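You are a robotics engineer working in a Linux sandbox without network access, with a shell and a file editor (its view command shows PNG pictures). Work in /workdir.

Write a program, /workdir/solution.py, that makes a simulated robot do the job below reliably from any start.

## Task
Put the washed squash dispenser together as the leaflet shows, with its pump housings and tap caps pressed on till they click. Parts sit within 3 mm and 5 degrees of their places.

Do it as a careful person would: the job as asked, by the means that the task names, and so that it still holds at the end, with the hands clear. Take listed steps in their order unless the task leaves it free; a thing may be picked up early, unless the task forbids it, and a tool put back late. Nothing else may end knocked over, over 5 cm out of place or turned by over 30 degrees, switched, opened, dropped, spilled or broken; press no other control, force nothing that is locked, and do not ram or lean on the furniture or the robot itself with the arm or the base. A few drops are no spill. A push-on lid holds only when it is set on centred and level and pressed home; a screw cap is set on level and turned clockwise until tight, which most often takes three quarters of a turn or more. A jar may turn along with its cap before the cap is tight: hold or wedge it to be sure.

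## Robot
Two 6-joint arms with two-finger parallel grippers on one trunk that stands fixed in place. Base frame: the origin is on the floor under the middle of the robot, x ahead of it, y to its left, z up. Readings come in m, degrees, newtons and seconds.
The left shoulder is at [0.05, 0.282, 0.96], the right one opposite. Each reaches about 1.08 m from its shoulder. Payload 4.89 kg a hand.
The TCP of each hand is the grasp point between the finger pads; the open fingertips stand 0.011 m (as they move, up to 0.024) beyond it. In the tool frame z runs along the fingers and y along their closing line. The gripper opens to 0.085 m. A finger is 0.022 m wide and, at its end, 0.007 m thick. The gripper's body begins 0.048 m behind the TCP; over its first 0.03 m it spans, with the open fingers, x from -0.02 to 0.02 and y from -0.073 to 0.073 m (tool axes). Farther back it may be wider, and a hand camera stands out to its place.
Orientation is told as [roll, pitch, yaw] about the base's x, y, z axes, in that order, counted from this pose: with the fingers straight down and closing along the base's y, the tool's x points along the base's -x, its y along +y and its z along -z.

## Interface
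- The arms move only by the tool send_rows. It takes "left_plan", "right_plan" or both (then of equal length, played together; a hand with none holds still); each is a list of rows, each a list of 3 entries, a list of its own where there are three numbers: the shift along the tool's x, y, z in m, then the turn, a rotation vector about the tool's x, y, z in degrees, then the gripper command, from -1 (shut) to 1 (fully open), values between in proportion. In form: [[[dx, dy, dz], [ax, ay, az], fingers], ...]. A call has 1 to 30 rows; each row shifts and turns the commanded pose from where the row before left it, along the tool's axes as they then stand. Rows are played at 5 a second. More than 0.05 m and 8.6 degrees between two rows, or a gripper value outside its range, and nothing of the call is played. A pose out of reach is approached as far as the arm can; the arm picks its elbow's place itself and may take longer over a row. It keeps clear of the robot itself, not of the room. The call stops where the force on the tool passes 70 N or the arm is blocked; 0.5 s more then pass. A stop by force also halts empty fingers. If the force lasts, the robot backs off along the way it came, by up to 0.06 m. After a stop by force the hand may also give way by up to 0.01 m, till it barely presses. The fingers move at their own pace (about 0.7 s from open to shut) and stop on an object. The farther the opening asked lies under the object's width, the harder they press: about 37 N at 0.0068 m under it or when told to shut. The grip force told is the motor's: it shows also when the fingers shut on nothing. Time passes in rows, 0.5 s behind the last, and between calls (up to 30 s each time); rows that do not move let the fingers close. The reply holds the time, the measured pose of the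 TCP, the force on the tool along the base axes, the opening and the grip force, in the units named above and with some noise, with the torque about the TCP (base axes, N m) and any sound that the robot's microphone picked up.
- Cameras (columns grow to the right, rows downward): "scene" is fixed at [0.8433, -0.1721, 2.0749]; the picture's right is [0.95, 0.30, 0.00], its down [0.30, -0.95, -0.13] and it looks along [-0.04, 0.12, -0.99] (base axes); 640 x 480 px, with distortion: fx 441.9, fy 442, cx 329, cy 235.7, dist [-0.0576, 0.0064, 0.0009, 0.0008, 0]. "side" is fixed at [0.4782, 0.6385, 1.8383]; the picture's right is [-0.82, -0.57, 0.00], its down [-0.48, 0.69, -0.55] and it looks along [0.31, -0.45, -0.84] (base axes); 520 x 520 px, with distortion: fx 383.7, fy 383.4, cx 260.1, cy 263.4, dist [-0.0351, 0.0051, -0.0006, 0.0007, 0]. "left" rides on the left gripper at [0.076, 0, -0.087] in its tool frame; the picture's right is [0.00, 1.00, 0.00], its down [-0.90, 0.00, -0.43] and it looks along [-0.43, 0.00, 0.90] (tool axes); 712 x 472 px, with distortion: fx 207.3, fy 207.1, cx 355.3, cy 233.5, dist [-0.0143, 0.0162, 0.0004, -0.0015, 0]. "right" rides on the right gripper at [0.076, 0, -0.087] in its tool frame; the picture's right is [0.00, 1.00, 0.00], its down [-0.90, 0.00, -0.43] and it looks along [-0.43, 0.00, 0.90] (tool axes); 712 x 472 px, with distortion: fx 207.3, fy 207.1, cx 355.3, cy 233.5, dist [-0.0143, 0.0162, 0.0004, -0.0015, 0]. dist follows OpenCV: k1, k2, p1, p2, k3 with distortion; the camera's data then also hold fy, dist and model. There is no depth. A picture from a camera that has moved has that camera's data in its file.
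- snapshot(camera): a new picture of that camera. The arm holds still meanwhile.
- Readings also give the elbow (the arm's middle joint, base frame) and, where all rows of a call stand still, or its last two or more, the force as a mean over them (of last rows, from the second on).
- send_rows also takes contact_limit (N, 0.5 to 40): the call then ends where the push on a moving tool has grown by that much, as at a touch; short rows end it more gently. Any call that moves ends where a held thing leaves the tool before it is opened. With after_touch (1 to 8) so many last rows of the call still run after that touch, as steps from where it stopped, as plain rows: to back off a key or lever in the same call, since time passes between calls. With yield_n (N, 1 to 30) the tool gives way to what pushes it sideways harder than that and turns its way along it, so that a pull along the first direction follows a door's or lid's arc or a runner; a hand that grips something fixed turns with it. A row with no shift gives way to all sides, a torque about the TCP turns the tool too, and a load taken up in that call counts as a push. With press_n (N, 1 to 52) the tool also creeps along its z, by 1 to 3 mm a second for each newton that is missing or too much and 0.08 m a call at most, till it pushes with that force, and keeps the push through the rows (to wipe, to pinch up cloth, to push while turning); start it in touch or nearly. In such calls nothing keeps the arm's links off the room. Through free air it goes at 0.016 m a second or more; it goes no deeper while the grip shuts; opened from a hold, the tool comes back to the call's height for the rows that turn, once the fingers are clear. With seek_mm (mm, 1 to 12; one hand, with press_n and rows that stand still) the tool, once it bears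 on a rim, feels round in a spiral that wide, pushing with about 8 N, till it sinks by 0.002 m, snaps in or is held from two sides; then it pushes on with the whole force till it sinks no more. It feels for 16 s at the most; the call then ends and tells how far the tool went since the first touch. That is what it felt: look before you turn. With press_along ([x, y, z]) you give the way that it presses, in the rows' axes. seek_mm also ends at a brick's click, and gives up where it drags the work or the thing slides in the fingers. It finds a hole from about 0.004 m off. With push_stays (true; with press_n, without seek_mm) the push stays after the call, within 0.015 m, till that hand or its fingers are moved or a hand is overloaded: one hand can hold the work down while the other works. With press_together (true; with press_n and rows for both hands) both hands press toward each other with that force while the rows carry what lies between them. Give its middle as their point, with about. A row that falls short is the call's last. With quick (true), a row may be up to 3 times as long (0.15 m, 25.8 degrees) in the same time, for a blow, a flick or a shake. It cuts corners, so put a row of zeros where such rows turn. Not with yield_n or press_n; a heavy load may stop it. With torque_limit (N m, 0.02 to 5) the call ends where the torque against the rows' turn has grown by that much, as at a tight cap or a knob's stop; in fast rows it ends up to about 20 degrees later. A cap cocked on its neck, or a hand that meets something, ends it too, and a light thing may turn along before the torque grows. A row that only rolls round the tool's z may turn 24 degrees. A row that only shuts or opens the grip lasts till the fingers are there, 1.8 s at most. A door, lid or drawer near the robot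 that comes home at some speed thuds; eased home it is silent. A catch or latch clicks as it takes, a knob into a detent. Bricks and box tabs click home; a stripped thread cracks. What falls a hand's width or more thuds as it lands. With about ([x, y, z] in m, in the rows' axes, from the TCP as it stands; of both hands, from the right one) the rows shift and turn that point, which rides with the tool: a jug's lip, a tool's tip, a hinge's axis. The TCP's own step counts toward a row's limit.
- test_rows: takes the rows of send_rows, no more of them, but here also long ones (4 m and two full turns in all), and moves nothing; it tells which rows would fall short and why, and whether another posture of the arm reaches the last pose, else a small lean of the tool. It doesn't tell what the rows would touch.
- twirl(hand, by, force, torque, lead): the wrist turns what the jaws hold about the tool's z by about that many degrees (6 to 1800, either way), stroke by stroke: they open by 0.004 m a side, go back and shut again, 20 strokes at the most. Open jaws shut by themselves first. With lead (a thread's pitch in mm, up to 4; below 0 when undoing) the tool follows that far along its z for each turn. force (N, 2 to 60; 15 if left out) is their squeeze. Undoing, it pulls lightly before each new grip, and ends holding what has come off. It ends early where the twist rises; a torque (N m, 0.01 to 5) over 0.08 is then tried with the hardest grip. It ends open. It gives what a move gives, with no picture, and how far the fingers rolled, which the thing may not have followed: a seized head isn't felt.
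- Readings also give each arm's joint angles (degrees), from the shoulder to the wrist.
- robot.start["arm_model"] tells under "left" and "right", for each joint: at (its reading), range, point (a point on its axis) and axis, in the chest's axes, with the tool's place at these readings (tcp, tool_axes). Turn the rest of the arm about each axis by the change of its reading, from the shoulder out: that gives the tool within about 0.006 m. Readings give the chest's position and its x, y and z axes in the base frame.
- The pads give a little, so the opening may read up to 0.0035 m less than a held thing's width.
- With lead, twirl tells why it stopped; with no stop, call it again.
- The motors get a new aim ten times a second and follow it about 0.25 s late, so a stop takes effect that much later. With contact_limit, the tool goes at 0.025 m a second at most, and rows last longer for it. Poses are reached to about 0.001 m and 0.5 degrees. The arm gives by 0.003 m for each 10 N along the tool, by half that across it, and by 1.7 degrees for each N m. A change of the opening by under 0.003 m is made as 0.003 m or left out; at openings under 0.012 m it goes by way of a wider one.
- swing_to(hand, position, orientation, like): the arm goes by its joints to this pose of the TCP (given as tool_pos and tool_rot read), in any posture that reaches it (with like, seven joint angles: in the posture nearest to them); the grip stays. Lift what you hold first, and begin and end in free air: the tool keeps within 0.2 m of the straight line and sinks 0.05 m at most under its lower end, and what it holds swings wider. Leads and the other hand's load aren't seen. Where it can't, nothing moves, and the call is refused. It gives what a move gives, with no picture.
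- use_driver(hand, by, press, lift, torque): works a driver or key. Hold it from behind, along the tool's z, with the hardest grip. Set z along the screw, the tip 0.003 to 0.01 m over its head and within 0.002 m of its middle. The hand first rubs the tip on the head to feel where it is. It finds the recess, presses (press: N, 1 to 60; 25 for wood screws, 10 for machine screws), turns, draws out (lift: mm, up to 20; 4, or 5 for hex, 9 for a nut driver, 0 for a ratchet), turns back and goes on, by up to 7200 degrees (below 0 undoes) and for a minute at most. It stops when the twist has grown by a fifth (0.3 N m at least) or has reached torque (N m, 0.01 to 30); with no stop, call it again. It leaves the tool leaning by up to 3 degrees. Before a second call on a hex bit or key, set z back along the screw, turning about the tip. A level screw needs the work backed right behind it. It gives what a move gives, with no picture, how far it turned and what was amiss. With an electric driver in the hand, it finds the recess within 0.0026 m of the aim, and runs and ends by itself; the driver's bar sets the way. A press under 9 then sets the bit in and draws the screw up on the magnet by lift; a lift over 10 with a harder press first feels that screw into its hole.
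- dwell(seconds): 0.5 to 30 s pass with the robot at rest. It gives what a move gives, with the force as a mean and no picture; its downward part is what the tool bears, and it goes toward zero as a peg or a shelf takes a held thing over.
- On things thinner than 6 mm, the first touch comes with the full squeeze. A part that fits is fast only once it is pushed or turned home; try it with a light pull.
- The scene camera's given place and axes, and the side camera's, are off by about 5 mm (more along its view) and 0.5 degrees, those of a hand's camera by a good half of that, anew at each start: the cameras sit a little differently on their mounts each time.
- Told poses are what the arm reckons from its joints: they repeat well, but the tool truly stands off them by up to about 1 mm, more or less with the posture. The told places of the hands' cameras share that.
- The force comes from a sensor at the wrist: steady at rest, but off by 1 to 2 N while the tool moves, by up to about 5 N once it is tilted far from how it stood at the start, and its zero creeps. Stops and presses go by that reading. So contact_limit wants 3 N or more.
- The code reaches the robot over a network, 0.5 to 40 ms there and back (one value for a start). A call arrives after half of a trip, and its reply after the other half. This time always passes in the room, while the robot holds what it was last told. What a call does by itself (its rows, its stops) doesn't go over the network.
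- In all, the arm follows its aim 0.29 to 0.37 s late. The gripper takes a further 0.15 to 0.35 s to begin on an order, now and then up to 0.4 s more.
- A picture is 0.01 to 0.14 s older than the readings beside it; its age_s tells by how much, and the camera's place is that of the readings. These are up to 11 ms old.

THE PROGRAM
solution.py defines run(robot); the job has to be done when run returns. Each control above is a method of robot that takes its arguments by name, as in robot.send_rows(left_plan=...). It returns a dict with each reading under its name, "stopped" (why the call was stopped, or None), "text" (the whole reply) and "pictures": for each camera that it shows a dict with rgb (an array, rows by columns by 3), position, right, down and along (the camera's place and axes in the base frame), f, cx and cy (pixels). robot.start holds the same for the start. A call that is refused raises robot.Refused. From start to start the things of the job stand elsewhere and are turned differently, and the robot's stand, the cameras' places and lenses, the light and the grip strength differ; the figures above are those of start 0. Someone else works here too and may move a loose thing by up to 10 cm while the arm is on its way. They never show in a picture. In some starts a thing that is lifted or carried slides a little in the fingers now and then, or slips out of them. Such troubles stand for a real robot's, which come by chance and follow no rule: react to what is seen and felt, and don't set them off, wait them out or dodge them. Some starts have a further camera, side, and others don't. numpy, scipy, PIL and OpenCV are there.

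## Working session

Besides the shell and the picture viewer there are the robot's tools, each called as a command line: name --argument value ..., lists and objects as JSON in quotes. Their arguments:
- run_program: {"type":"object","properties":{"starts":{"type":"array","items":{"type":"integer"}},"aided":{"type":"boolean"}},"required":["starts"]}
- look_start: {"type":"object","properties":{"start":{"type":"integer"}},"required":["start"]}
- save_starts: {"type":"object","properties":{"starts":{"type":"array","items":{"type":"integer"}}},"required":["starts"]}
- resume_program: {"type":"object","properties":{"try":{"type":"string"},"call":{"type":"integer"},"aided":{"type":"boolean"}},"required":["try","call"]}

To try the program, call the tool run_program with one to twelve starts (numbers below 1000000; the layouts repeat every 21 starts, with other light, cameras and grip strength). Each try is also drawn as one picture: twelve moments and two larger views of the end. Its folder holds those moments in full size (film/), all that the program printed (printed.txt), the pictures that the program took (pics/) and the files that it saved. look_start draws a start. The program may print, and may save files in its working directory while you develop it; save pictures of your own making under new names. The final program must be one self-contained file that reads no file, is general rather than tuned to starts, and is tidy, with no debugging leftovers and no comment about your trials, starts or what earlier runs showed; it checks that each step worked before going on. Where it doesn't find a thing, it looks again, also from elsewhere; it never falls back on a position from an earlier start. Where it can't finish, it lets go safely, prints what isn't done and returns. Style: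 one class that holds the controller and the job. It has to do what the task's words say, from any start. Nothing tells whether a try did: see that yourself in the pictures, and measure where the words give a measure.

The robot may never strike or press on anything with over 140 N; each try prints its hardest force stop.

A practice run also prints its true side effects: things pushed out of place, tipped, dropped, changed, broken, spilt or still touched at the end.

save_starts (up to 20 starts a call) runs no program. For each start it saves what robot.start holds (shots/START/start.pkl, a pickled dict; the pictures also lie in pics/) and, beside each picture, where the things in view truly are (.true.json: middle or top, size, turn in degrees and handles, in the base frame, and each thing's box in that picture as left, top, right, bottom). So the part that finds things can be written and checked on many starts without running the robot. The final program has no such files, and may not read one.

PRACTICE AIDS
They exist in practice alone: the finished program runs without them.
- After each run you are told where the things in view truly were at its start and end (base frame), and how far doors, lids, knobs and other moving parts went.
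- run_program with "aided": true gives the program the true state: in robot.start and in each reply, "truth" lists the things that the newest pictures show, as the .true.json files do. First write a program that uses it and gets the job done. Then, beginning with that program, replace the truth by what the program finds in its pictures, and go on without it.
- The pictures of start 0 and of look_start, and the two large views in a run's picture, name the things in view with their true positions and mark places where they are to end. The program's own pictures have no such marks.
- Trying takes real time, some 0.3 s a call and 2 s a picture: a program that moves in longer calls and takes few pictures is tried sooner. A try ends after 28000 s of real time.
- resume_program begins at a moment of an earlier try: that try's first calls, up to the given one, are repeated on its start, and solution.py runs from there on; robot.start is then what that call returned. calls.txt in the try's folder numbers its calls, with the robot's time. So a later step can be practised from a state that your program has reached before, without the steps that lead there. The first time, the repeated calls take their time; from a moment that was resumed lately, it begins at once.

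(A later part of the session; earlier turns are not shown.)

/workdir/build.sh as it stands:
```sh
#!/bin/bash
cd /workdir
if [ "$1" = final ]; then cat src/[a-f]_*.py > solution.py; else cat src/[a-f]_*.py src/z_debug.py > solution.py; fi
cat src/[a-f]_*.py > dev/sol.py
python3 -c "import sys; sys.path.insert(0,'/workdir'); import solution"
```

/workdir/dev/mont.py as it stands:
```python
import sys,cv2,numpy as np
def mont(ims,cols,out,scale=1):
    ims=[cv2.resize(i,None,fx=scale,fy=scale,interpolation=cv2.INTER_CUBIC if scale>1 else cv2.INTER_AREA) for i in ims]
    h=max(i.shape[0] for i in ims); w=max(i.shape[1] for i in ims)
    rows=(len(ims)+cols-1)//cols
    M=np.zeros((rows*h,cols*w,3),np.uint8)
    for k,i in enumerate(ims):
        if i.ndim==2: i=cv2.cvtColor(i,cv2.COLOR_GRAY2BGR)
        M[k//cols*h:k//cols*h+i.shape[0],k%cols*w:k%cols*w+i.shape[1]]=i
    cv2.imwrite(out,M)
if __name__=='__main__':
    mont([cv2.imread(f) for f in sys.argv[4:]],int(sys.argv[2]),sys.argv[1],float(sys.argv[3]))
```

```bash
cd /workdir && cat src/f_job.py
```

```text
# ---------------------------------------------------------------- the job

WORK_AREA = Record(pose=frame([-0.06, 0, 0]), half=(0.255, 0.67))
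SURVEY = [(-0.26, 0.44), (-0.02, 0.4), (-0.1, 0.1), (-0.26, 0.16), (-0.26, -0.16), (-0.1, -0.1), (-0.02, -0.4), (-0.26, -0.44)]
SURVEY_SHIFTS = [(0, 0), (0.09, 0.07), (-0.04, -0.09)]
SPARE_SPOTS = np.array([[upright([x, y, 0], yaw) for yaw in range(0, 360, 30)]
                        for x in (-0.22, -0.15, -0.08, -0.01) for y in np.arange(-0.56, 0.57, 0.07)])
DETOUR = 4.0
TOUCH = 4
TRIES = 5


class Assembler:
    """Controls the two arms, one at a time, and does the job."""

    def __init__(self, robot):
        self.robot = robot
        self.reply = robot.start
        self.mounts = {hand: camera_mount(robot.start["pictures"][hand]) for hand in SIDE}
        self.hand = "left"
        self.aim = self.tool()
        self.fingers = OPEN
        self.base = None
        self.parts = []
        self.load = None
        self.clicked = False
        self.surveys = 0

    # ------------------------------------------------------------ readings

    def tool(self, hand=None):
        hand = hand or self.hand
        return frame(self.reply[hand + "_tool_pos"], turn("xyz", self.reply[hand + "_tool_rot"]) @ FINGERS_DOWN)

    def gap(self, hand=None):
        return self.reply[(hand or self.hand) + "_finger_gap"]

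    def force(self):
        return np.array(self.reply[self.hand + "_wrist_force"])

    def look(self, camera=None):
        """A new view, by default from the working hand, without what the gripper hides."""
        camera = camera or self.hand
        picture = self.robot.snapshot(camera=camera)["pictures"][camera]
        if camera not in SIDE:
            return make_view(picture, frame(picture["position"], np.transpose([picture[key] for key in ("right", "down", "along")])))
        view = make_view(picture, self.tool(camera) @ self.mounts[camera])
        for block in hand_blocks(self.gap(camera)):
            cover(view, apply(self.tool(camera), block), 1)
        return view

    # ------------------------------------------------------------ moving

    def play(self, poses, **options):
        """Send tool poses as rows. False where a touch ended them."""
        for first in range(0, len(poses), 30):
            rows = []
            for pose in poses[first:first + 30]:
                step = inverse(self.aim) @ pose
                rows.append([step[:3, 3].tolist(), spin_of(step[:3, :3]).tolist(), 2 * self.fingers / OPEN - 1])
                self.aim = pose
            self.reply = self.robot.send_rows(**{self.hand + "_plan": rows}, **options)
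            self.clicked |= "snap" in self.reply["text"]
            if self.reply["stopped"]:
                self.aim = self.tool()
            if self.load and self.gap() < self.load.grasp.width - min(0.004, self.load.grasp.width / 2):
                raise RuntimeError(f"the {self.load.part.kind.name} slipped out of the fingers")
            if self.reply["stopped"]:
                if "contact_limit" not in options:
                    raise RuntimeError(f"the arm was stopped: {self.reply['stopped']}")
                return False
        return True

    def move(self, pose, step=0.03, still=0, **options):
        """Go on a straight line."""
        start = self.aim
        shift, twist = pose[:3, 3] - start[:3, 3], spin_of(pose[:3, :3] @ start[:3, :3].T)
        count = int(max(np.linalg.norm(shift) / step, np.linalg.norm(twist) / 8)) + 1
        line = [frame(start[:3, 3] + shift * part, spin(twist * part) @ start[:3, :3]) for part in np.arange(1, count + 1) / count]
        return self.play(line + [pose] * still, **options)

    def rise(self, height, step=0.015):
        """Go straight up, or as far up as the arm reaches."""
        self.aim = self.tool()
        line = shifted(np.array([self.aim] * 8), np.linspace(0, height, 8)[:, None] * UP)
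        within = np.isfinite(strain(posture_for(self.hand, line), 0))
        self.move(line[within][-1] if within.any() else self.aim, step, still=2)

    def lower(self, depth, limit=TOUCH, step=0.002):
        """Go straight down till something is touched. True where nothing was."""
        return self.move(shifted(self.aim, -depth * UP), step, contact_limit=limit)

    def swing(self, pose):
        """Go by the joints on a route that is clear of everything known."""
        path = self.route(posture_for(self.hand, self.tool()), posture_for(self.hand, pose))
        self.aim = self.tool()
        self.play([*arm_at(self.hand, path)[0], pose, pose])

    def hover(self, pose, tries=4):
        """Come down to the pose from a little above till the hand stands exactly there."""
        for done in range(tries):
            self.play([shifted(pose, 0.005 * UP), pose, pose, pose])
            tool, gain = self.tool(), 1 / (done + 1)
            miss = pose[:3, 3] - tool[:3, 3]
            self.aim = frame(pose[:3, 3] - gain * miss, spin(gain * spin_of(tool[:3, :3] @ pose[:3, :3].T)) @ pose[:3, :3])
            if np.hypot(*miss[:2]) < 0.3 * MM:
                break
        self.aim = frame(tool[:3, 3], self.aim[:3, :3])

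    def grip(self, gap):
        self.fingers = min(gap, OPEN)
        self.play([self.aim])

    def park(self):
        self.swing(frame([0.42, 0.3 * SIDE[self.hand], 1.02], FINGERS_DOWN))

    def use(self, hand):
        """Rest the working arm where it is the other's turn."""
        if hand != self.hand:
            self.park()
            self.hand = hand
            self.aim = self.tool()
            self.fingers = min(self.gap(), OPEN)

    # ------------------------------------------------------------ keeping clear

    def clearances(self, hand, postures, gap, target=None):
        """For each posture how far arm, hand and load stay from each solid. The fingers may touch the target."""
        poses, corners = arm_at(hand, postures)
        fingers = finger_balls(gap)
        balls = np.vstack([fingers, body_balls(gap)])
        if self.load:
            balls = np.vstack([balls, np.pad(apply(self.load.held, self.load.part.kind.skin), ((0, 0), (0, 1)))])
        forearm = np.linspace(corners[:, 0], corners[:, 1], 7, axis=1)
        wrist = np.linspace(corners[:, 1], corners[:, 2], 3, axis=1)
        centres = np.concatenate([apply(poses, balls[:, :3]), forearm, wrist, corners[:, 3:]], 1)
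        radii = np.pad(balls[:, 3], (0, 11), constant_values=0.062)
        things = [(np.eye(4), [TRUNK, RESTING_ARM[hand]], 0, 0)]
        if self.base:
            things.append((self.base.pose, ROOM + BASE.solids, 0, 0))
        things += [(part.pose, part.kind.solids, len(fingers) * (part is target), 0.003 * (not part.seat and part is not target))
                   for part in self.parts if not (self.load and part is self.load.part)]
        room = []
        for pose, solids, first, doubt in things:
            local = apply(inverse(pose), centres[:, first:])
            room += [(distance(solid, local) - radii[first:]).min(1) - doubt for solid in solids]
        return np.stack(room, 1)

    def costs(self, hand, poses, gap, height=0.0, target=None):
        """How awkward each tool pose is when it is reached from that height; endless where it can't be."""
        flat = poses.reshape(-1, 4, 4)
        postures = posture_for(hand, flat)
        cost = strain(postures) + strain(posture_for(hand, shifted(flat, height * UP))) / 2
        reached = np.isfinite(cost)
        if reached.any():
            room = self.clearances(hand, postures[reached], gap, target)
            cost[reached] += np.where(room.min(1) < MM, np.inf, 2 * (np.clip(1 - room / 0.02, 0, 1) ** 2).sum(1))
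        return cost.reshape(poses.shape[:-2])

    def effort(self, hand, poses):
        """A small cost for the way that the arm has to go to these poses."""
        change = np.abs(posture_for(hand, poses) - posture_for(hand, self.tool(hand)))
        return 0.2 * (hand != self.hand) + np.sqrt(change @ [0.001, 0.1, 0.1, 0.001, 0.001, 0.001])

    def route(self, start, end):
        """The postures from start to end that arch no higher than it takes to keep clear."""
        gap = max(self.fingers, self.gap())
        at_ends = self.clearances(self.hand, np.array([start, end]), gap).min(0)
        heavy = self.load and self.load.part.kind.heavy
        arches = sorted(product((0, 0.05, 0.1, 0.16, 0.23, 0.3), repeat=2), key=sum)
        for margin, drawn_in, (first, last) in product((0.03, 0.012), (1, 0.75, 0.5), arches):
            vias = [raised(start, first), raised(end, last)]
            if drawn_in < 1:
                vias[1:1] = [via * [1, drawn_in, 1, 1, 1, 1] for via in vias]
            path = through(self.hand, [start, *vias, end], 0.025 if heavy else 0.04)
            between = np.vstack([path, (path[1:] + path[:-1]) / 2])
            if (self.clearances(self.hand, between, gap) > np.minimum(margin, at_ends - 0.004)).all():
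                return path
        raise RuntimeError("there is no clear way for the arm")

    def vantage(self, pose, back=0.0, aside=0.0):
        """A clear pose near this one to look from: moved back from where the fingers point, aside and, if need be, up."""
        ahead = pose[:3, 2] * [1, 1, 0]
        shift = aside * pose[:3, 1] - back * ahead / (np.linalg.norm(ahead) + 1e-9)
        shifts = [share * shift + height * UP for share in (1, 0.6, 0.3, 0) for height in (0, 0.02, 0.045)]
        poses = shifted(np.array([pose] * len(shifts)), np.array(shifts))
        postures = posture_for(self.hand, poses)
        good = np.isfinite(strain(postures, 0.2)) & (self.clearances(self.hand, postures, max(self.fingers, self.gap())).min(1) > 0.008)
        return poses[good.argmax()] if good.any() else pose

    # ------------------------------------------------------------ finding things

    def work_area(self):
        return Record(pose=self.base.pose @ WORK_AREA.pose, half=WORK_AREA.half)

    def find_base(self):
        """Find the base in the scene camera's picture, else in those of the resting hands."""
        area = Record(pose=frame([0.85, 0, TABLE]), half=(0.45, 0.9))
        for cameras in (["scene"], SIDE):
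            views = [self.look(camera) for camera in cameras]
            for view in views:
                tell_colours(view, area)
            found = find(BASE, views, area)[0]
            if found.score > 0.12:
                self.base = Record(kind=BASE, pose=found.pose)
                return
        raise RuntimeError("the dispenser's base is not to be seen")

    def view_over(self, place):
        """A picture of the table from above a place in the base's frame; None where no hand gets there."""
        point = apply(self.base.pose, [*place, 0])
        choices = list(product((0.28, 0.35, 0.42), range(0, 360, 15), (26, 40)))
        poses = np.array([frame(point + height * UP, leaning(heading, lean)) for height, heading, lean in choices])
        liking = np.array([5 * height - np.cos(np.radians(heading - yaw_of(self.base.pose))) for height, heading, _ in choices])
        costs = {hand: self.costs(hand, shifted(poses, -0.03 * UP), OPEN, 0.03) + liking + self.effort(hand, poses) for hand in SIDE}
        hand = min(SIDE, key=lambda hand: costs[hand].min())
        if np.isinf(costs[hand].min()):
            return None
        self.use(hand)
        self.fingers = OPEN
        self.swing(poses[costs[hand].argmin()])
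        return self.look()

    def survey(self):
        """Look the table over, from other places each time, and note where the base and the loose parts are."""
        shift = SURVEY_SHIFTS[self.surveys % len(SURVEY_SHIFTS)]
        self.take_stock([view for place in SURVEY[::SIDE[self.hand]] if (view := self.view_over(np.add(place, shift)))])

    def take_stock(self, views):
        for view in views:
            tell_colours(view, self.work_area())
        if not self.surveys:
            guesses = [shifted(self.base.pose, [x, y, 0]) for x, y in product((-0.012, 0.012), repeat=2)]
            fits = [fit(base_edges, views, guess, [20, 20, 0.1, 0.01, 0.01, 4], (14, 9, 6, 4, 2.5, 1.5)) for guess in guesses]
            self.base.pose = max(fits, key=lambda found: found.score).pose
        self.surveys += 1
        self.parts = [part for part in self.parts if part.seat]
        for part in [self.base, *self.parts]:
            self.hide(part, views)
        for sort in SEARCH_ORDER:
            missing = (LEAFLET_ORDER.count(sort) or 1) - sum(part.kind is sort for part in self.parts)
            for found in find(sort, views, self.work_area(), missing) if missing else ():
                if found.score > 0.06:
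                    self.parts.append(Record(kind=sort, pose=found.pose, seat=None))
                    self.hide(self.parts[-1], views)

    @staticmethod
    def hide(part, views):
        for view, solid in product(views, part.kind.solids):
            cover(view, apply(part.pose, skin(solid, 1)), 1)

    # ------------------------------------------------------------ planning

    def free_seats(self, sort):
        parents = [part for part in [self.base, *self.parts] if part.kind.name == sort.parent and (part is self.base or part.seat)]
        taken = [part.seat for part in self.parts if part.kind is sort and part.seat]
        return [Record(parent=parent, place=place) for parent, place in product(parents, sort.seats)
                if not any(seat.parent is parent and seat.place is place for seat in taken)]

    def free_spots(self, part):
        """Poses on the table for setting a part down meanwhile, and whether there is room at each."""
        points = apply(SPARE_SPOTS, part.kind.skin)
        room = (points[..., 0] > -0.3) & (np.abs(points[..., 1]) < 0.65)
        for other in [self.base, *self.parts]:
            local = apply(inverse(other.pose) @ self.base.pose, points)
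            for solid in other.kind.solids if other is not part else ():
                room &= distance(solid, local) > 0.025
        return self.base.pose @ SPARE_SPOTS, room.all(-1)

    def grasp_costs(self, sort, poses, height, target=None):
        """Costs and wrist rolls by hand, grasp and pose of the part."""
        tools = poses @ np.array([grasp.tool for grasp in sort.grasps])[:, None]
        openings = np.array([grasp.opening for grasp in sort.grasps])
        costs = np.zeros((2, *tools.shape[:2]))
        for (index, hand), opening in product(enumerate(SIDE), set(openings)):
            costs[index, openings == opening] = self.costs(hand, tools[openings == opening], opening, height, target)
        costs += np.array([grasp.cost for grasp in sort.grasps])[:, None]
        return Record(poses=poses, tools=tools, costs=costs, rolls=np.array([posture_for(hand, tools)[..., 5] for hand in SIDE]))

    def cheapest(self, part, starts, ends, extra, seat=None):
        """The cheapest way to take a part from one of its starting poses to one of the ends."""
        roll = np.abs(starts.rolls[..., None] - ends.rolls[:, :, None])
        total = starts.costs[..., None] + (ends.costs + extra)[:, :, None] + 0.003 * roll
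        total[roll > (190 if part.kind.heavy else 360)] = np.inf
        hand, grasp, start, end = np.unravel_index(total.argmin(), total.shape)
        return Record(cost=total.min(), part=part, hand=list(SIDE)[hand], grasp=part.kind.grasps[grasp],
                      start=starts.poses[start], end=ends.poses[end], seat=seat)

    def by_way_of_the_table(self, part, starts, seats):
        """The first leg for a part that has to be set down and gripped anew to get to a seat."""
        spots, free = self.free_spots(part)
        if not free.any():
            return Record(cost=np.inf)
        ends = self.grasp_costs(part.kind, spots[free], 0.06, part)
        alike = min(len(part.kind.turns), spots.shape[1])
        last_leg = np.min([seat.costs.min(-1, keepdims=True) for seat in seats], 0)
        for _ in range(2):
            onward = np.full(free.shape, np.inf)
            onward[free] = (ends.costs + last_leg).min((0, 1)) + DETOUR
            onward = np.tile(onward.reshape(len(spots), alike, -1).min(1), alike)[free]
            last_leg = np.minimum(last_leg, (ends.costs + onward).min(-1, keepdims=True))
        return self.cheapest(part, starts, ends, onward)

    def plan(self, sort):
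        """Which part of this sort to take next, with which hand and grasp, and where to."""
        loose = [part for part in self.parts if part.kind is sort and not part.seat]
        if not loose:
            raise RuntimeError(f"no {sort.name} is to be seen")
        seats = self.free_seats(sort)
        ends = [self.grasp_costs(sort, shifted(seat.parent.pose @ seat.place @ sort.turns, 0.004 * UP), sort.above) for seat in seats]
        starts = [self.grasp_costs(sort, part.pose @ sort.turns, 0.05, part) for part in loose]
        for start in starts:
            start.costs += [self.effort(hand, start.tools) for hand in SIDE]
        ways = [self.cheapest(part, start, end, 4 * apart(part.pose, end.poses[0]) ** 2, seat)
                for part, start in zip(loose, starts) for seat, end in zip(seats, ends)]
        if min(way.cost for way in ways) > 3 * DETOUR:
            ways += [self.by_way_of_the_table(part, start, ends) for part, start in zip(loose, starts)]
        best = min(ways, key=lambda way: way.cost)
        if np.isinf(best.cost):
            raise RuntimeError(f"no hand gets the {sort.name} to its place")
        return best

    # ------------------------------------------------------------ taking a part

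    def approach(self, sort):
        """Go over the next part and see that it is where it was. Gives the plan for it."""
        seen = None
        for _ in range(4):
            way = self.plan(sort)
            if way.part is seen and way.hand == self.hand:
                break
            self.use(way.hand)
            self.fingers = way.grasp.opening
            self.swing(self.vantage(shifted(way.start @ way.grasp.tool, 0.055 * UP), back=0.035))
            found = fit(sort.edges, [self.look()], way.start, on_table(sort, 3), (8, 5, 3, 2, 1.5))
            if found.score < 0.4 or apart(found.pose, way.start) > 0.01:
                raise RuntimeError(f"the {sort.name} isn't where it was")
            seen, way.start, way.part.pose = way.part, found.pose, found.pose
        return way

    def take(self, way):
        tool = way.start @ way.grasp.tool
        self.fingers = way.grasp.opening
        self.swing(shifted(tool, 0.04 * UP))
        self.aim = self.tool()
        if not self.move(tool, 0.005, contact_limit=TOUCH + 1) and apart(self.tool(), tool) > 0.003:
            raise RuntimeError(f"something is in the way to the {way.part.kind.name}")
        self.grip(0)
        if abs(self.gap() - way.grasp.width) > 0.002:
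            raise RuntimeError(f"the fingers missed the {way.part.kind.name}")
        held = inverse(self.tool()) @ way.start
        held[1, 3] -= apply(held, way.grasp.point)[1]
        self.load = Record(part=way.part, grasp=way.grasp, held=held)
        self.rise(0.05)
        self.measure_load(self.look())

    def measure_load(self, view):
        """Note how the part sits between the fingers."""
        sort = self.load.part.kind
        spread = [2, 2 if sort is SEAL else 0.15, 0.5, 0.5, 1, 0.01 if sort.period == ROUND else 1]
        found = fit(sort.held_edges, [view], self.tool() @ self.load.held, spread, (5, 3, 2, 1.5))
        if found.score > 0.55:
            self.load.held = inverse(self.tool()) @ found.pose

    def let_go(self):
        """Ease off, open the fingers a little and draw the hand up."""
        part, grasp = self.load.part, self.load.grasp
        part.pose = self.tool() @ self.load.held
        self.load = None
        self.move(self.tool(), still=1)
        self.grip(grasp.width + 0.009)
        self.rise(0.055)

    def set_down(self, pose):
        part = self.load.part
        goal = pose @ inverse(self.load.held)
        self.swing(shifted(goal, 0.03 * UP))
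        self.aim = self.tool()
        self.lower(0.034, step=0.003)
        self.let_go()
        part.pose = upright([*part.pose[:2, 3], TABLE], yaw_of(part.pose))

    # ------------------------------------------------------------ fitting a part

    def guide(self, sort):
        """The edges that show where a part of this sort belongs."""
        housings = [round(part.seat.place[1, 3] / MM) for part in self.parts if part.kind is HOUSING and part.seat]
        return sort.guide or (lambda eye: base_edges(eye, housings))

    def line_up(self, seat, place):
        """Carry the part over its seat and measure both there. Gives the tool's pose with the part seated."""
        part, views = self.load.part, []
        sort = part.kind
        for aside in (sort.aside, -sort.aside):
            over = shifted(seat.parent.pose @ place @ inverse(self.load.held), sort.above * UP)
            self.swing(self.vantage(over, 0.045, aside))
            views.append(self.look())
            self.measure_load(views[-1])
            if sort is not BOWL:
                self.hide(Record(kind=sort, pose=self.tool() @ self.load.held), views[-1:])
        turn_spread = 1 if sort.guide in (None, rim_edges) else 0.01
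        found = fit(self.guide(sort), views, seat.parent.pose, [2, 2, 1.5, 0.01, 0.01, turn_spread])
        if found.score > 0.3:
            seat.parent.pose = found.pose
        goal = seat.parent.pose @ place @ inverse(self.load.held)
        self.swing(shifted(goal, sort.above * UP))
        return goal

    def height_over(self, goal):
        return self.tool()[2, 3] - goal[2, 3]

    def feel_in(self, goal, hops=12):
        """Lower the part; where it lands on the rim, lift it and try where the opening is likeliest.
        Gives the force on the free hand once the part has gone in, else None."""
        sort = self.load.part.kind
        self.aim = self.tool()
        if not self.move(shifted(goal, (sort.rim + 0.008) * UP), 0.005, contact_limit=TOUCH):
            return None
        offsets = np.stack(np.meshgrid(*[np.linspace(-3, 3, 61) * MM] * 2), -1)
        radii = np.linalg.norm(offsets, axis=-1) / MM
        belief = np.exp(-0.5 * (radii / 0.7) ** 2) + 0.05 * np.exp(-0.5 * (radii / 1.5) ** 2)
        for hop in range(hops):
            chance = cv2.GaussianBlur(belief, (0, 0), 6 * sort.play / MM)
            shift = offsets.reshape(-1, 2)[chance.argmax()]
            self.hover(shifted(goal, [*shift, sort.rim + 0.003]), 2 if hop else 4)
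            free = self.force()
            self.lower(sort.rim + 0.006)
            if self.height_over(goal) < sort.rim / 2:
                return free
            landed = (self.tool() - goal)[:2, 3]
            belief *= 1 - 0.9 * np.exp(-0.5 * (np.linalg.norm(offsets - landed, axis=-1) / sort.play) ** 4)
            self.move(shifted(self.aim, 0.004 * UP))
        return None

    def press_home(self, goal, free, back):
        """Push harder step by step, without side force unless the part's slant asks for it."""
        sort, start = self.load.part.kind, self.height_over(goal)
        way = sort.slant * back - UP
        for _ in range(40):
            push = self.force() - free
            if self.clicked if sort.clicks else self.height_over(goal) < 1.2 * MM:
                return True
            if push[2] > sort.force or (sort.clicks and self.height_over(goal) < start - 0.004):
                break
            step = (way * (push[2] + 3) + push) * [0.22, 0.22, 0.6]
            self.move(shifted(self.aim, np.clip(step, -2.5, 2.5) * MM), still=2)
        return not sort.clicks and self.height_over(goal) < 2.5 * MM

    def push_seal_down(self, seal):
        """With a finger on each side of the hub, slide the seal from the hub's top down to the deck."""
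        seal.pose = self.base.pose @ frame([*seal.seat.place[:2, 3], DECK])
        gap, top = 0.047, apply(seal.pose, 0.01 * UP)
        choices = list(product(range(0, 360, 10), LEANS))
        poses = np.array([pinch(top, heading, lean, gap) for heading, lean in choices])
        costs = self.costs(self.hand, poses, gap, 0.05, seal) + self.effort(self.hand, poses)
        goal = poses[(costs + [LEANS[lean] for _, lean in choices]).argmin()]
        self.fingers = gap
        self.swing(shifted(goal, 0.045 * UP))
        for force in (12, 18, 26):
            self.hover(shifted(goal, 0.031 * UP))
            self.lower(0.036, force)
            if self.height_over(goal) < 1.5 * MM:
                break
            self.rise(0.031 - self.height_over(goal))
        self.rise(0.06)

    def check(self, part):
        """Look whether the part sits on its seat."""
        self.swing(self.vantage(self.tool(), back=0.035))
        found = fit(part.kind.edges, [self.look()], part.pose, [1.5, 1.5, 1.5, 1.5, 1.5, 1.5 * bool(part.kind.period)], (5, 3, 2, 1.5))

    def fit_in(self, way):
        part, seat = way.part, way.seat
        place = upright(seat.place[:3, 3], yaw_of(inverse(seat.parent.pose) @ way.end))
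        self.clicked = False
        for _ in range(2):
            goal = self.line_up(seat, place)
            free = self.feel_in(goal)
            if free is not None and self.press_home(goal, free, seat.parent.pose[:3, 0]):
                break
            self.rise(part.kind.above - self.height_over(goal))
        else:
            raise RuntimeError(f"the {part.kind.name} doesn't go in")
        self.let_go()
        part.pose, part.seat = seat.parent.pose @ place, seat
        if part.kind is SEAL:
            self.push_seal_down(part)
        self.check(part)

    # ------------------------------------------------------------ the whole job

    def recover(self):
        """After a mishap: get the hand empty and clear, and look the table over."""
        if self.load and self.gap() > self.load.grasp.width / 2:
            self.rise(0.03)
            spots, free = self.free_spots(self.load.part)
            costs = self.costs(self.hand, spots[free] @ inverse(self.load.held), self.load.grasp.opening, 0.05, self.load.part)
            self.set_down(spots[free][costs.argmin()])
        else:
            self.load = None
            self.grip(max(self.fingers, self.gap() + 0.01))
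            self.rise(0.08)

    def install(self, sort):
        """Bring one part of this sort to its seat, over again after each mishap."""
        for _ in range(TRIES):
            try:
                way = self.approach(sort)
                self.take(way)
                if way.seat:
                    return self.fit_in(way)
                self.set_down(way.end)
            except RuntimeError as mishap:
                print(f"trying again: {mishap}")
                self.recover()
                self.survey()
        raise RuntimeError(f"the {sort.name} couldn't be fitted")

    def run(self):
        left_to_do = list(LEAFLET_ORDER)
        try:
            self.use("right")
            self.park()
            self.find_base()
            self.survey()
            while left_to_do:
                self.install(left_to_do[0])
                left_to_do.pop(0)
        except (RuntimeError, self.robot.Refused) as trouble:
            print(f"stopped: {trouble}; not done: {', '.join(sort.name for sort in left_to_do)}")
        self.park()


def run(robot):
    Assembler(robot).run()
```

```bash
cd /workdir && cat src/z_debug.py dev/off.py dev/stock.py
```

```text
# ================================================================ development only
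import pickle, time, traceback
np.set_printoptions(precision=1, suppress=True, linewidth=200)
LOG, LINES, BRIEF = [], [], []
_find, _fit, _print = find, fit, print


def note(*a):
    LINES.append(' '.join(str(x) for x in a))


def print(*a):
    note('PRINT', *a); _print(*a)


def show(pose):
    return f"{pose[:3,3]/MM} {Rotation.from_matrix(pose[:3,:3]).as_euler('xyz',degrees=True)}".replace('  ', ' ').replace('  ', ' ')


def find(sort, views, area, count=1, *a, **k):
    found = _find(sort, views, area, count, *a, **k)
    note('   find', sort.name, ' '.join(f"{f.score:.2f}@{f.pose[0,3]/MM:.0f},{f.pose[1,3]/MM:.0f},{yaw_of(f.pose):.0f}" + (f",tilt{tilt_of(f.pose):.0f}" if tilt_of(f.pose) > 5 else '') for f in found))
    return found


def fit(edges, views, guess, *a, **k):
    found = _fit(edges, views, guess, *a, **k)
    caller = traceback.extract_stack()[-2].name
    if caller not in ('find', '<listcomp>', 'take_stock'):
        note(f'   fit {caller} {found.score:.2f}/{found.count} d', show(inverse(guess) @ found.pose))
    return found


class Spy:
    def __init__(self, robot):
        self.robot, self.start, self.Refused, self.calls = robot, robot.start, robot.Refused, 0

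    def snapshot(self, **k):
        self.calls += 1
        self.shot = self.robot.snapshot(**k)
        return self.shot

    def send_rows(self, **k):
        self.calls += 1
        reply = self.robot.send_rows(**k)
        extra = [l for l in reply['text'].split('\n') if not l.startswith(('left_', 'right_', 'left j', 'right j', 'stops so', 'clock', 'chest', 'done'))
                 and 'as much as was asked' not in l]
        if extra: note(f'   TEXT #{self.calls}', [e[:170] for e in extra])
        return reply


class Debug(Assembler):
    def look(self, camera=None):
        view = Assembler.look(self, camera)
        if camera: return view
        o = self.robot.shot
        self.truth = o.get('truth')
        pic = dict(o['pictures'][self.hand]); pic['rgb'] = cv2.imencode('.png', np.asarray(pic['rgb']))[1]
        tag = '/'.join(f.name for f in traceback.extract_stack()[-5:-1] if f.filename == __file__ or 1)
        LOG.append(dict(tag=tag, hand=self.hand, pic=pic, tool=self.tool(), mount=self.mounts[self.hand], gap=self.gap(), truth=self.truth, call=self.robot.calls,
                        base=self.base and self.base.pose, clock=self.reply['clock'], parts=[(p.kind.name, p.pose, bool(p.seat)) for p in self.parts],
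                        load=self.load and (self.load.part.kind.name, self.load.held)))
        if 'view_over' not in tag: note(f'   look {len(LOG)-1}', self.tell(self.load.part.kind, self.tool() @ self.load.held) if self.load else '')
        return view

    def tell(self, sort, pose):
        near = [t for t in self.truth or [] if t['name'] == sort.name]
        if not near: return ''
        mid = apply(pose, [-0.045 * (sort is BOWL), 0, 0])
        t = min(near, key=lambda t: np.hypot(*(t['centre'][:2] - mid[:2])))
        d = np.r_[t['centre'][:2], t['foot_top_z'][0]] - mid
        yaw = (t['yaw'] + 90 - yaw_of(pose) + 90) % 180 - 90 if sort.period else 0
        return f"truth-est {np.round(d / MM)} tilt {t['tilt']} yaw {yaw:.0f}"

    def plan(self, sort):
        t = time.time()
        way = Assembler.plan(self, sort)
        a, b = way.start @ way.grasp.tool, way.end @ way.grasp.tool
        text = (f"{sort.name} {way.hand} cost {way.cost:.1f} lean {180-tilt_of(a):.0f} w{way.grasp.width/MM:.0f} from {a[:3,3]/MM} roll {posture_for(way.hand,a)[5]:.0f} "
                f"to {b[:3,3]/MM} roll {posture_for(way.hand,b)[5]:.0f} {'' if way.seat else 'SETDOWN'} {time.time()-t:.1f}s")
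        note(f"== #{self.robot.calls} t={self.reply['clock']:.0f}", text)
        return way

    def grip(self, gap):
        Assembler.grip(self, gap)
        if not gap: note(f"   grip {self.gap()/MM:.1f} {self.reply[self.hand+'_grip_force']}N")

    def lower(self, depth, *a, **k):
        f0 = self.force()
        r = Assembler.lower(self, depth, *a, **k)
        goal = traceback.sys._getframe(1).f_locals.get('goal')
        note(f'   lower #{self.robot.calls}', 'free' if r else 'touch', (self.tool() - goal)[:3, 3] / MM if goal is not None else '', 'F', self.force() - f0)
        return r

    def feel_in(self, goal, *a):
        n = len(LINES)
        r = Assembler.feel_in(self, goal, *a)
        hops = sum('lower' in l for l in LINES[n:])
        BRIEF.append(self.load.part.kind.name.split()[-1][:4] + (str(hops) if hops != 1 else '') + ('!' if r is None else ''))
        return r

    def press_home(self, goal, free, back):
        n = self.robot.calls
        r = Assembler.press_home(self, goal, free, back)
        if self.robot.calls > n: note('   press', r, self.robot.calls - n, 'steps', (self.tool() - goal)[:3, 3] / MM, 'F', self.force() - free)
        return r

    def check(self, part):
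        try:
            Assembler.check(self, part)
        finally:
            note('   placed', part.kind.name, self.tell(part.kind, part.pose))


def run(robot):
    job = Debug(Spy(robot))
    t = time.time()
    try:
        job.run()
    except Exception:
        note(traceback.format_exc()); _print(traceback.format_exc()[-600:])
    finally:
        _print(' '.join(BRIEF), f'{time.time()-t:.0f}s')
        pickle.dump(LOG, open('log.pkl', 'wb'))
        open('notes.txt', 'w').write('\n'.join(LINES) + '\n')
import sys,pickle,glob,time
sys.path.insert(0,'/workdir/dev')
import sol
from sol import *
from mont import mont
np.set_printoptions(precision=1,suppress=True,linewidth=200)
def load(run): return pickle.load(open(glob.glob(f'/workdir/runs/{run}*/log.pkl')[0],'rb'))
def view(k,mask=True):
    p=dict(k['pic']); p['rgb']=cv2.imdecode(p['rgb'],1)
    v=make_view(p,k['tool']@k['mount'])
    if mask:
        for b in hand_blocks(k['gap']): cover(v,apply(k['tool'],b),1)
    return v
def show(pose): return f"{pose[:3,3]/MM} {Rotation.from_matrix(pose[:3,:3]).as_euler('xyz',degrees=True)}"
def blank(base):
    j=Assembler.__new__(Assembler); j.base=Record(kind=BASE,pose=base.copy()); j.parts=[]; j.load=None; j.surveys=0; j.hand='left'
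    return j
def draw(v,edges,pose,s=3,box=None,gamma=0.7):
    pts=[project(v,apply(pose,e[0]*MM)) for e in edges(apply(inverse(pose),v.pose[:3,3])/MM) if len(e[0])]
    P=np.vstack(pts)
    x0,y0=np.maximum(P.min(0)-15,0).astype(int); x1,y1=np.minimum(P.max(0)+15,v.rgb.shape[1::-1]).astype(int)
    if box: x0,y0,x1,y1=box
    im=cv2.resize(v.rgb[y0:y1,x0:x1,::-1],None,fx=s,fy=s,interpolation=cv2.INTER_CUBIC)
    im=(255*(im/255.)**gamma).astype(np.uint8)
    fr=sample(v.free,P,cv2.INTER_NEAREST)
    for p,f in zip(P,fr): cv2.circle(im,(int((p[0]-x0+.5)*s),int((p[1]-y0+.5)*s)),1,(0,255,0) if f else (255,0,255),-1)
    return im
from off import *
_s=sol.find
def srch(sort,views,area,count=1,*a,**k):
    f=_s(sort,views,area,count+1,*a,**k); out.append(f"{sort.name.split()[-1]} "+'/'.join(f"{x.score:.2f}" for x in f[:count])+f"({f[-1].score:.2f})"); return f[:count]
sol.find=srch
for d in sorted(sum([glob.glob(f'/workdir/runs/{r}*') for r in sys.argv[1:]],[])):
    log=load(d.split('/')[-1]+'/'[:0]) if 0 else pickle.load(open(d+'/log.pkl','rb'))
    ks=[k for k in log if 'view_over' in k['tag']][:8]
    out=[]; j=blank(ks[0]['base']); j.take_stock([view(k) for k in ks])
    truth={(t['name'],tuple(t['centre'])):t for k in ks for t in k['truth'] or []}
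    errs=[]
    for t in truth.values():
        c=[(apply(p.pose,[-0.045,0,0] if p.kind is BOWL else [0,0,0]),p) for p in j.parts if p.kind.name==t['name']]
        if not any(t['name']==s.name for s in SEARCH_ORDER): continue
        e,p=min([(np.hypot(*(x[:2]-t['centre'][:2]))/MM,p) for x,p in c],key=lambda a:a[0],default=(999,None))
        dy=0 if not p or not p.kind.period else (yaw_of(p.pose)-t['yaw']-90+p.kind.period/2)%p.kind.period-p.kind.period/2
        if e>3 or abs(dy)>2: errs.append(f"{t['name']} {e:.0f}mm {dy:.0f}deg")
    print(d.split('/')[-1],show(j.base.pose),len(j.parts),'\n   ',' '.join(out),'\n    ERR' if errs else '',*errs)
```

View /workdir/start0/pics/000_scene.png

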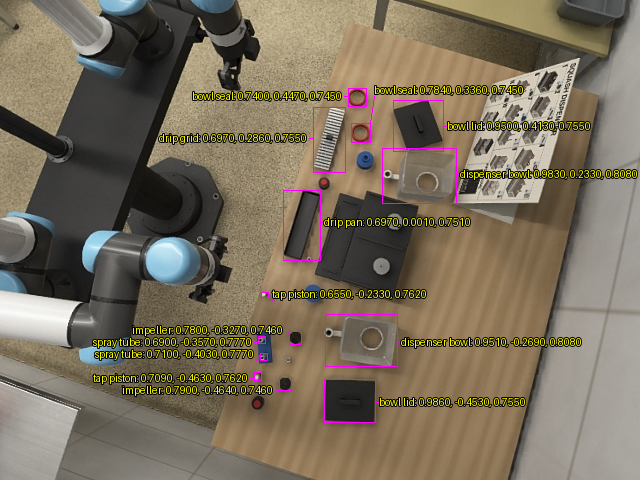

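```bash
cd /workdir && ./build.sh
```

```text
(no output)
```

run_program --starts '[0]' --aided true

```text
start 0: the program ran to its end; ended at 1121 s after 606 calls; force stops 0; side effects: none; picture: runs/017_start0/film.png
truly, at the start (base frame, m): drip pan middle [0.697, 0.001, 0.751], turned -89.0 degrees; drip grid middle [0.697, 0.286, 0.755], turned -88.0 degrees; bowl seal middle [0.74, 0.447, 0.745], turned 0.0 degrees; pump bush middle [0.749, -0.093, 0.747], turned -74.0 degrees; impeller middle [0.78, -0.327, 0.746], turned -125.0 degrees; spray tube middle [0.69, -0.357, 0.777], turned -67.0 degrees; dispenser bowl middle [0.983, 0.233, 0.808], turned -81.0 degrees; tap piston middle [0.655, -0.233, 0.762], turned -1.0 degrees; bowl lid middle [0.95, 0.413, 0.755], turned -146.0 degrees; bowl seal middle [0.784, 0.336, 0.745], turned 158.0 degrees; pump bush middle [0.779, -0.394, 0.747], turned -89.0 degrees; impeller middle [0.79, -0.464, 0.746], turned 54.0 degrees; spray tube middle [0.71, -0.403, 0.777], turned -67.0 degrees; dispenser bowl middle [0.951, -0.269, 0.808], turned -81.0 degrees; tap piston middle [0.709, -0.463, 0.762], turned -37.0 degrees; bowl lid middle [0.986, -0.453, 0.755], turned -76.0 degrees
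truly, at the end (base frame, m): drip pan middle [0.817, 0.0, 0.763], turned -90.0 degrees; drip grid middle [0.816, 0.001, 0.771], turned 90.0 degrees; bowl seal middle [0.95, -0.063, 0.88], turned -38.0 degrees; impeller middle [0.95, -0.063, 0.911], turned -95.0 degrees; spray tube middle [0.95, -0.063, 0.958], turned -47.0 degrees; dispenser bowl middle [0.906, 0.063, 0.942], turned -91.0 degrees; tap piston middle [0.824, -0.063, 0.909], turned 9.0 degrees; bowl lid middle [0.95, 0.413, 0.755], turned -146.0 degrees; bowl seal middle [0.951, 0.062, 0.88], turned 131.0 degrees; impeller middle [0.95, 0.062, 0.911], turned -136.0 degrees; spray tube middle [0.95, 0.062, 0.958], turned 112.0 degrees; dispenser bowl middle [0.906, -0.063, 0.942], turned -90.0 degrees; tap piston middle [0.823, 0.064, 0.909], turned 2.0 degrees; bowl lid middle [0.986, -0.453, 0.755], turned -76.0 degrees; pump housing middle [0.95, 0.063, 0.92], turned -88.0 degrees; tap cap middle [0.893, -0.304, 0.757], turned -142.0 degrees
trying again: the dispenser bowl isn't where it was
trying again: the tap cap doesn't go in
trying again: the tap cap isn't where it was
trying again: the tap cap isn't where it was
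trying again: the tap cap isn't where it was
trying again: the tap cap isn't where it was
stopped: the tap cap couldn't be fitted; not done: tap cap, tap cap, bowl lid, bowl lid
pan grid seal seal bush bush impe impe hous hous tube tube bowl bowl pist pist cap2 cap 1126s
```

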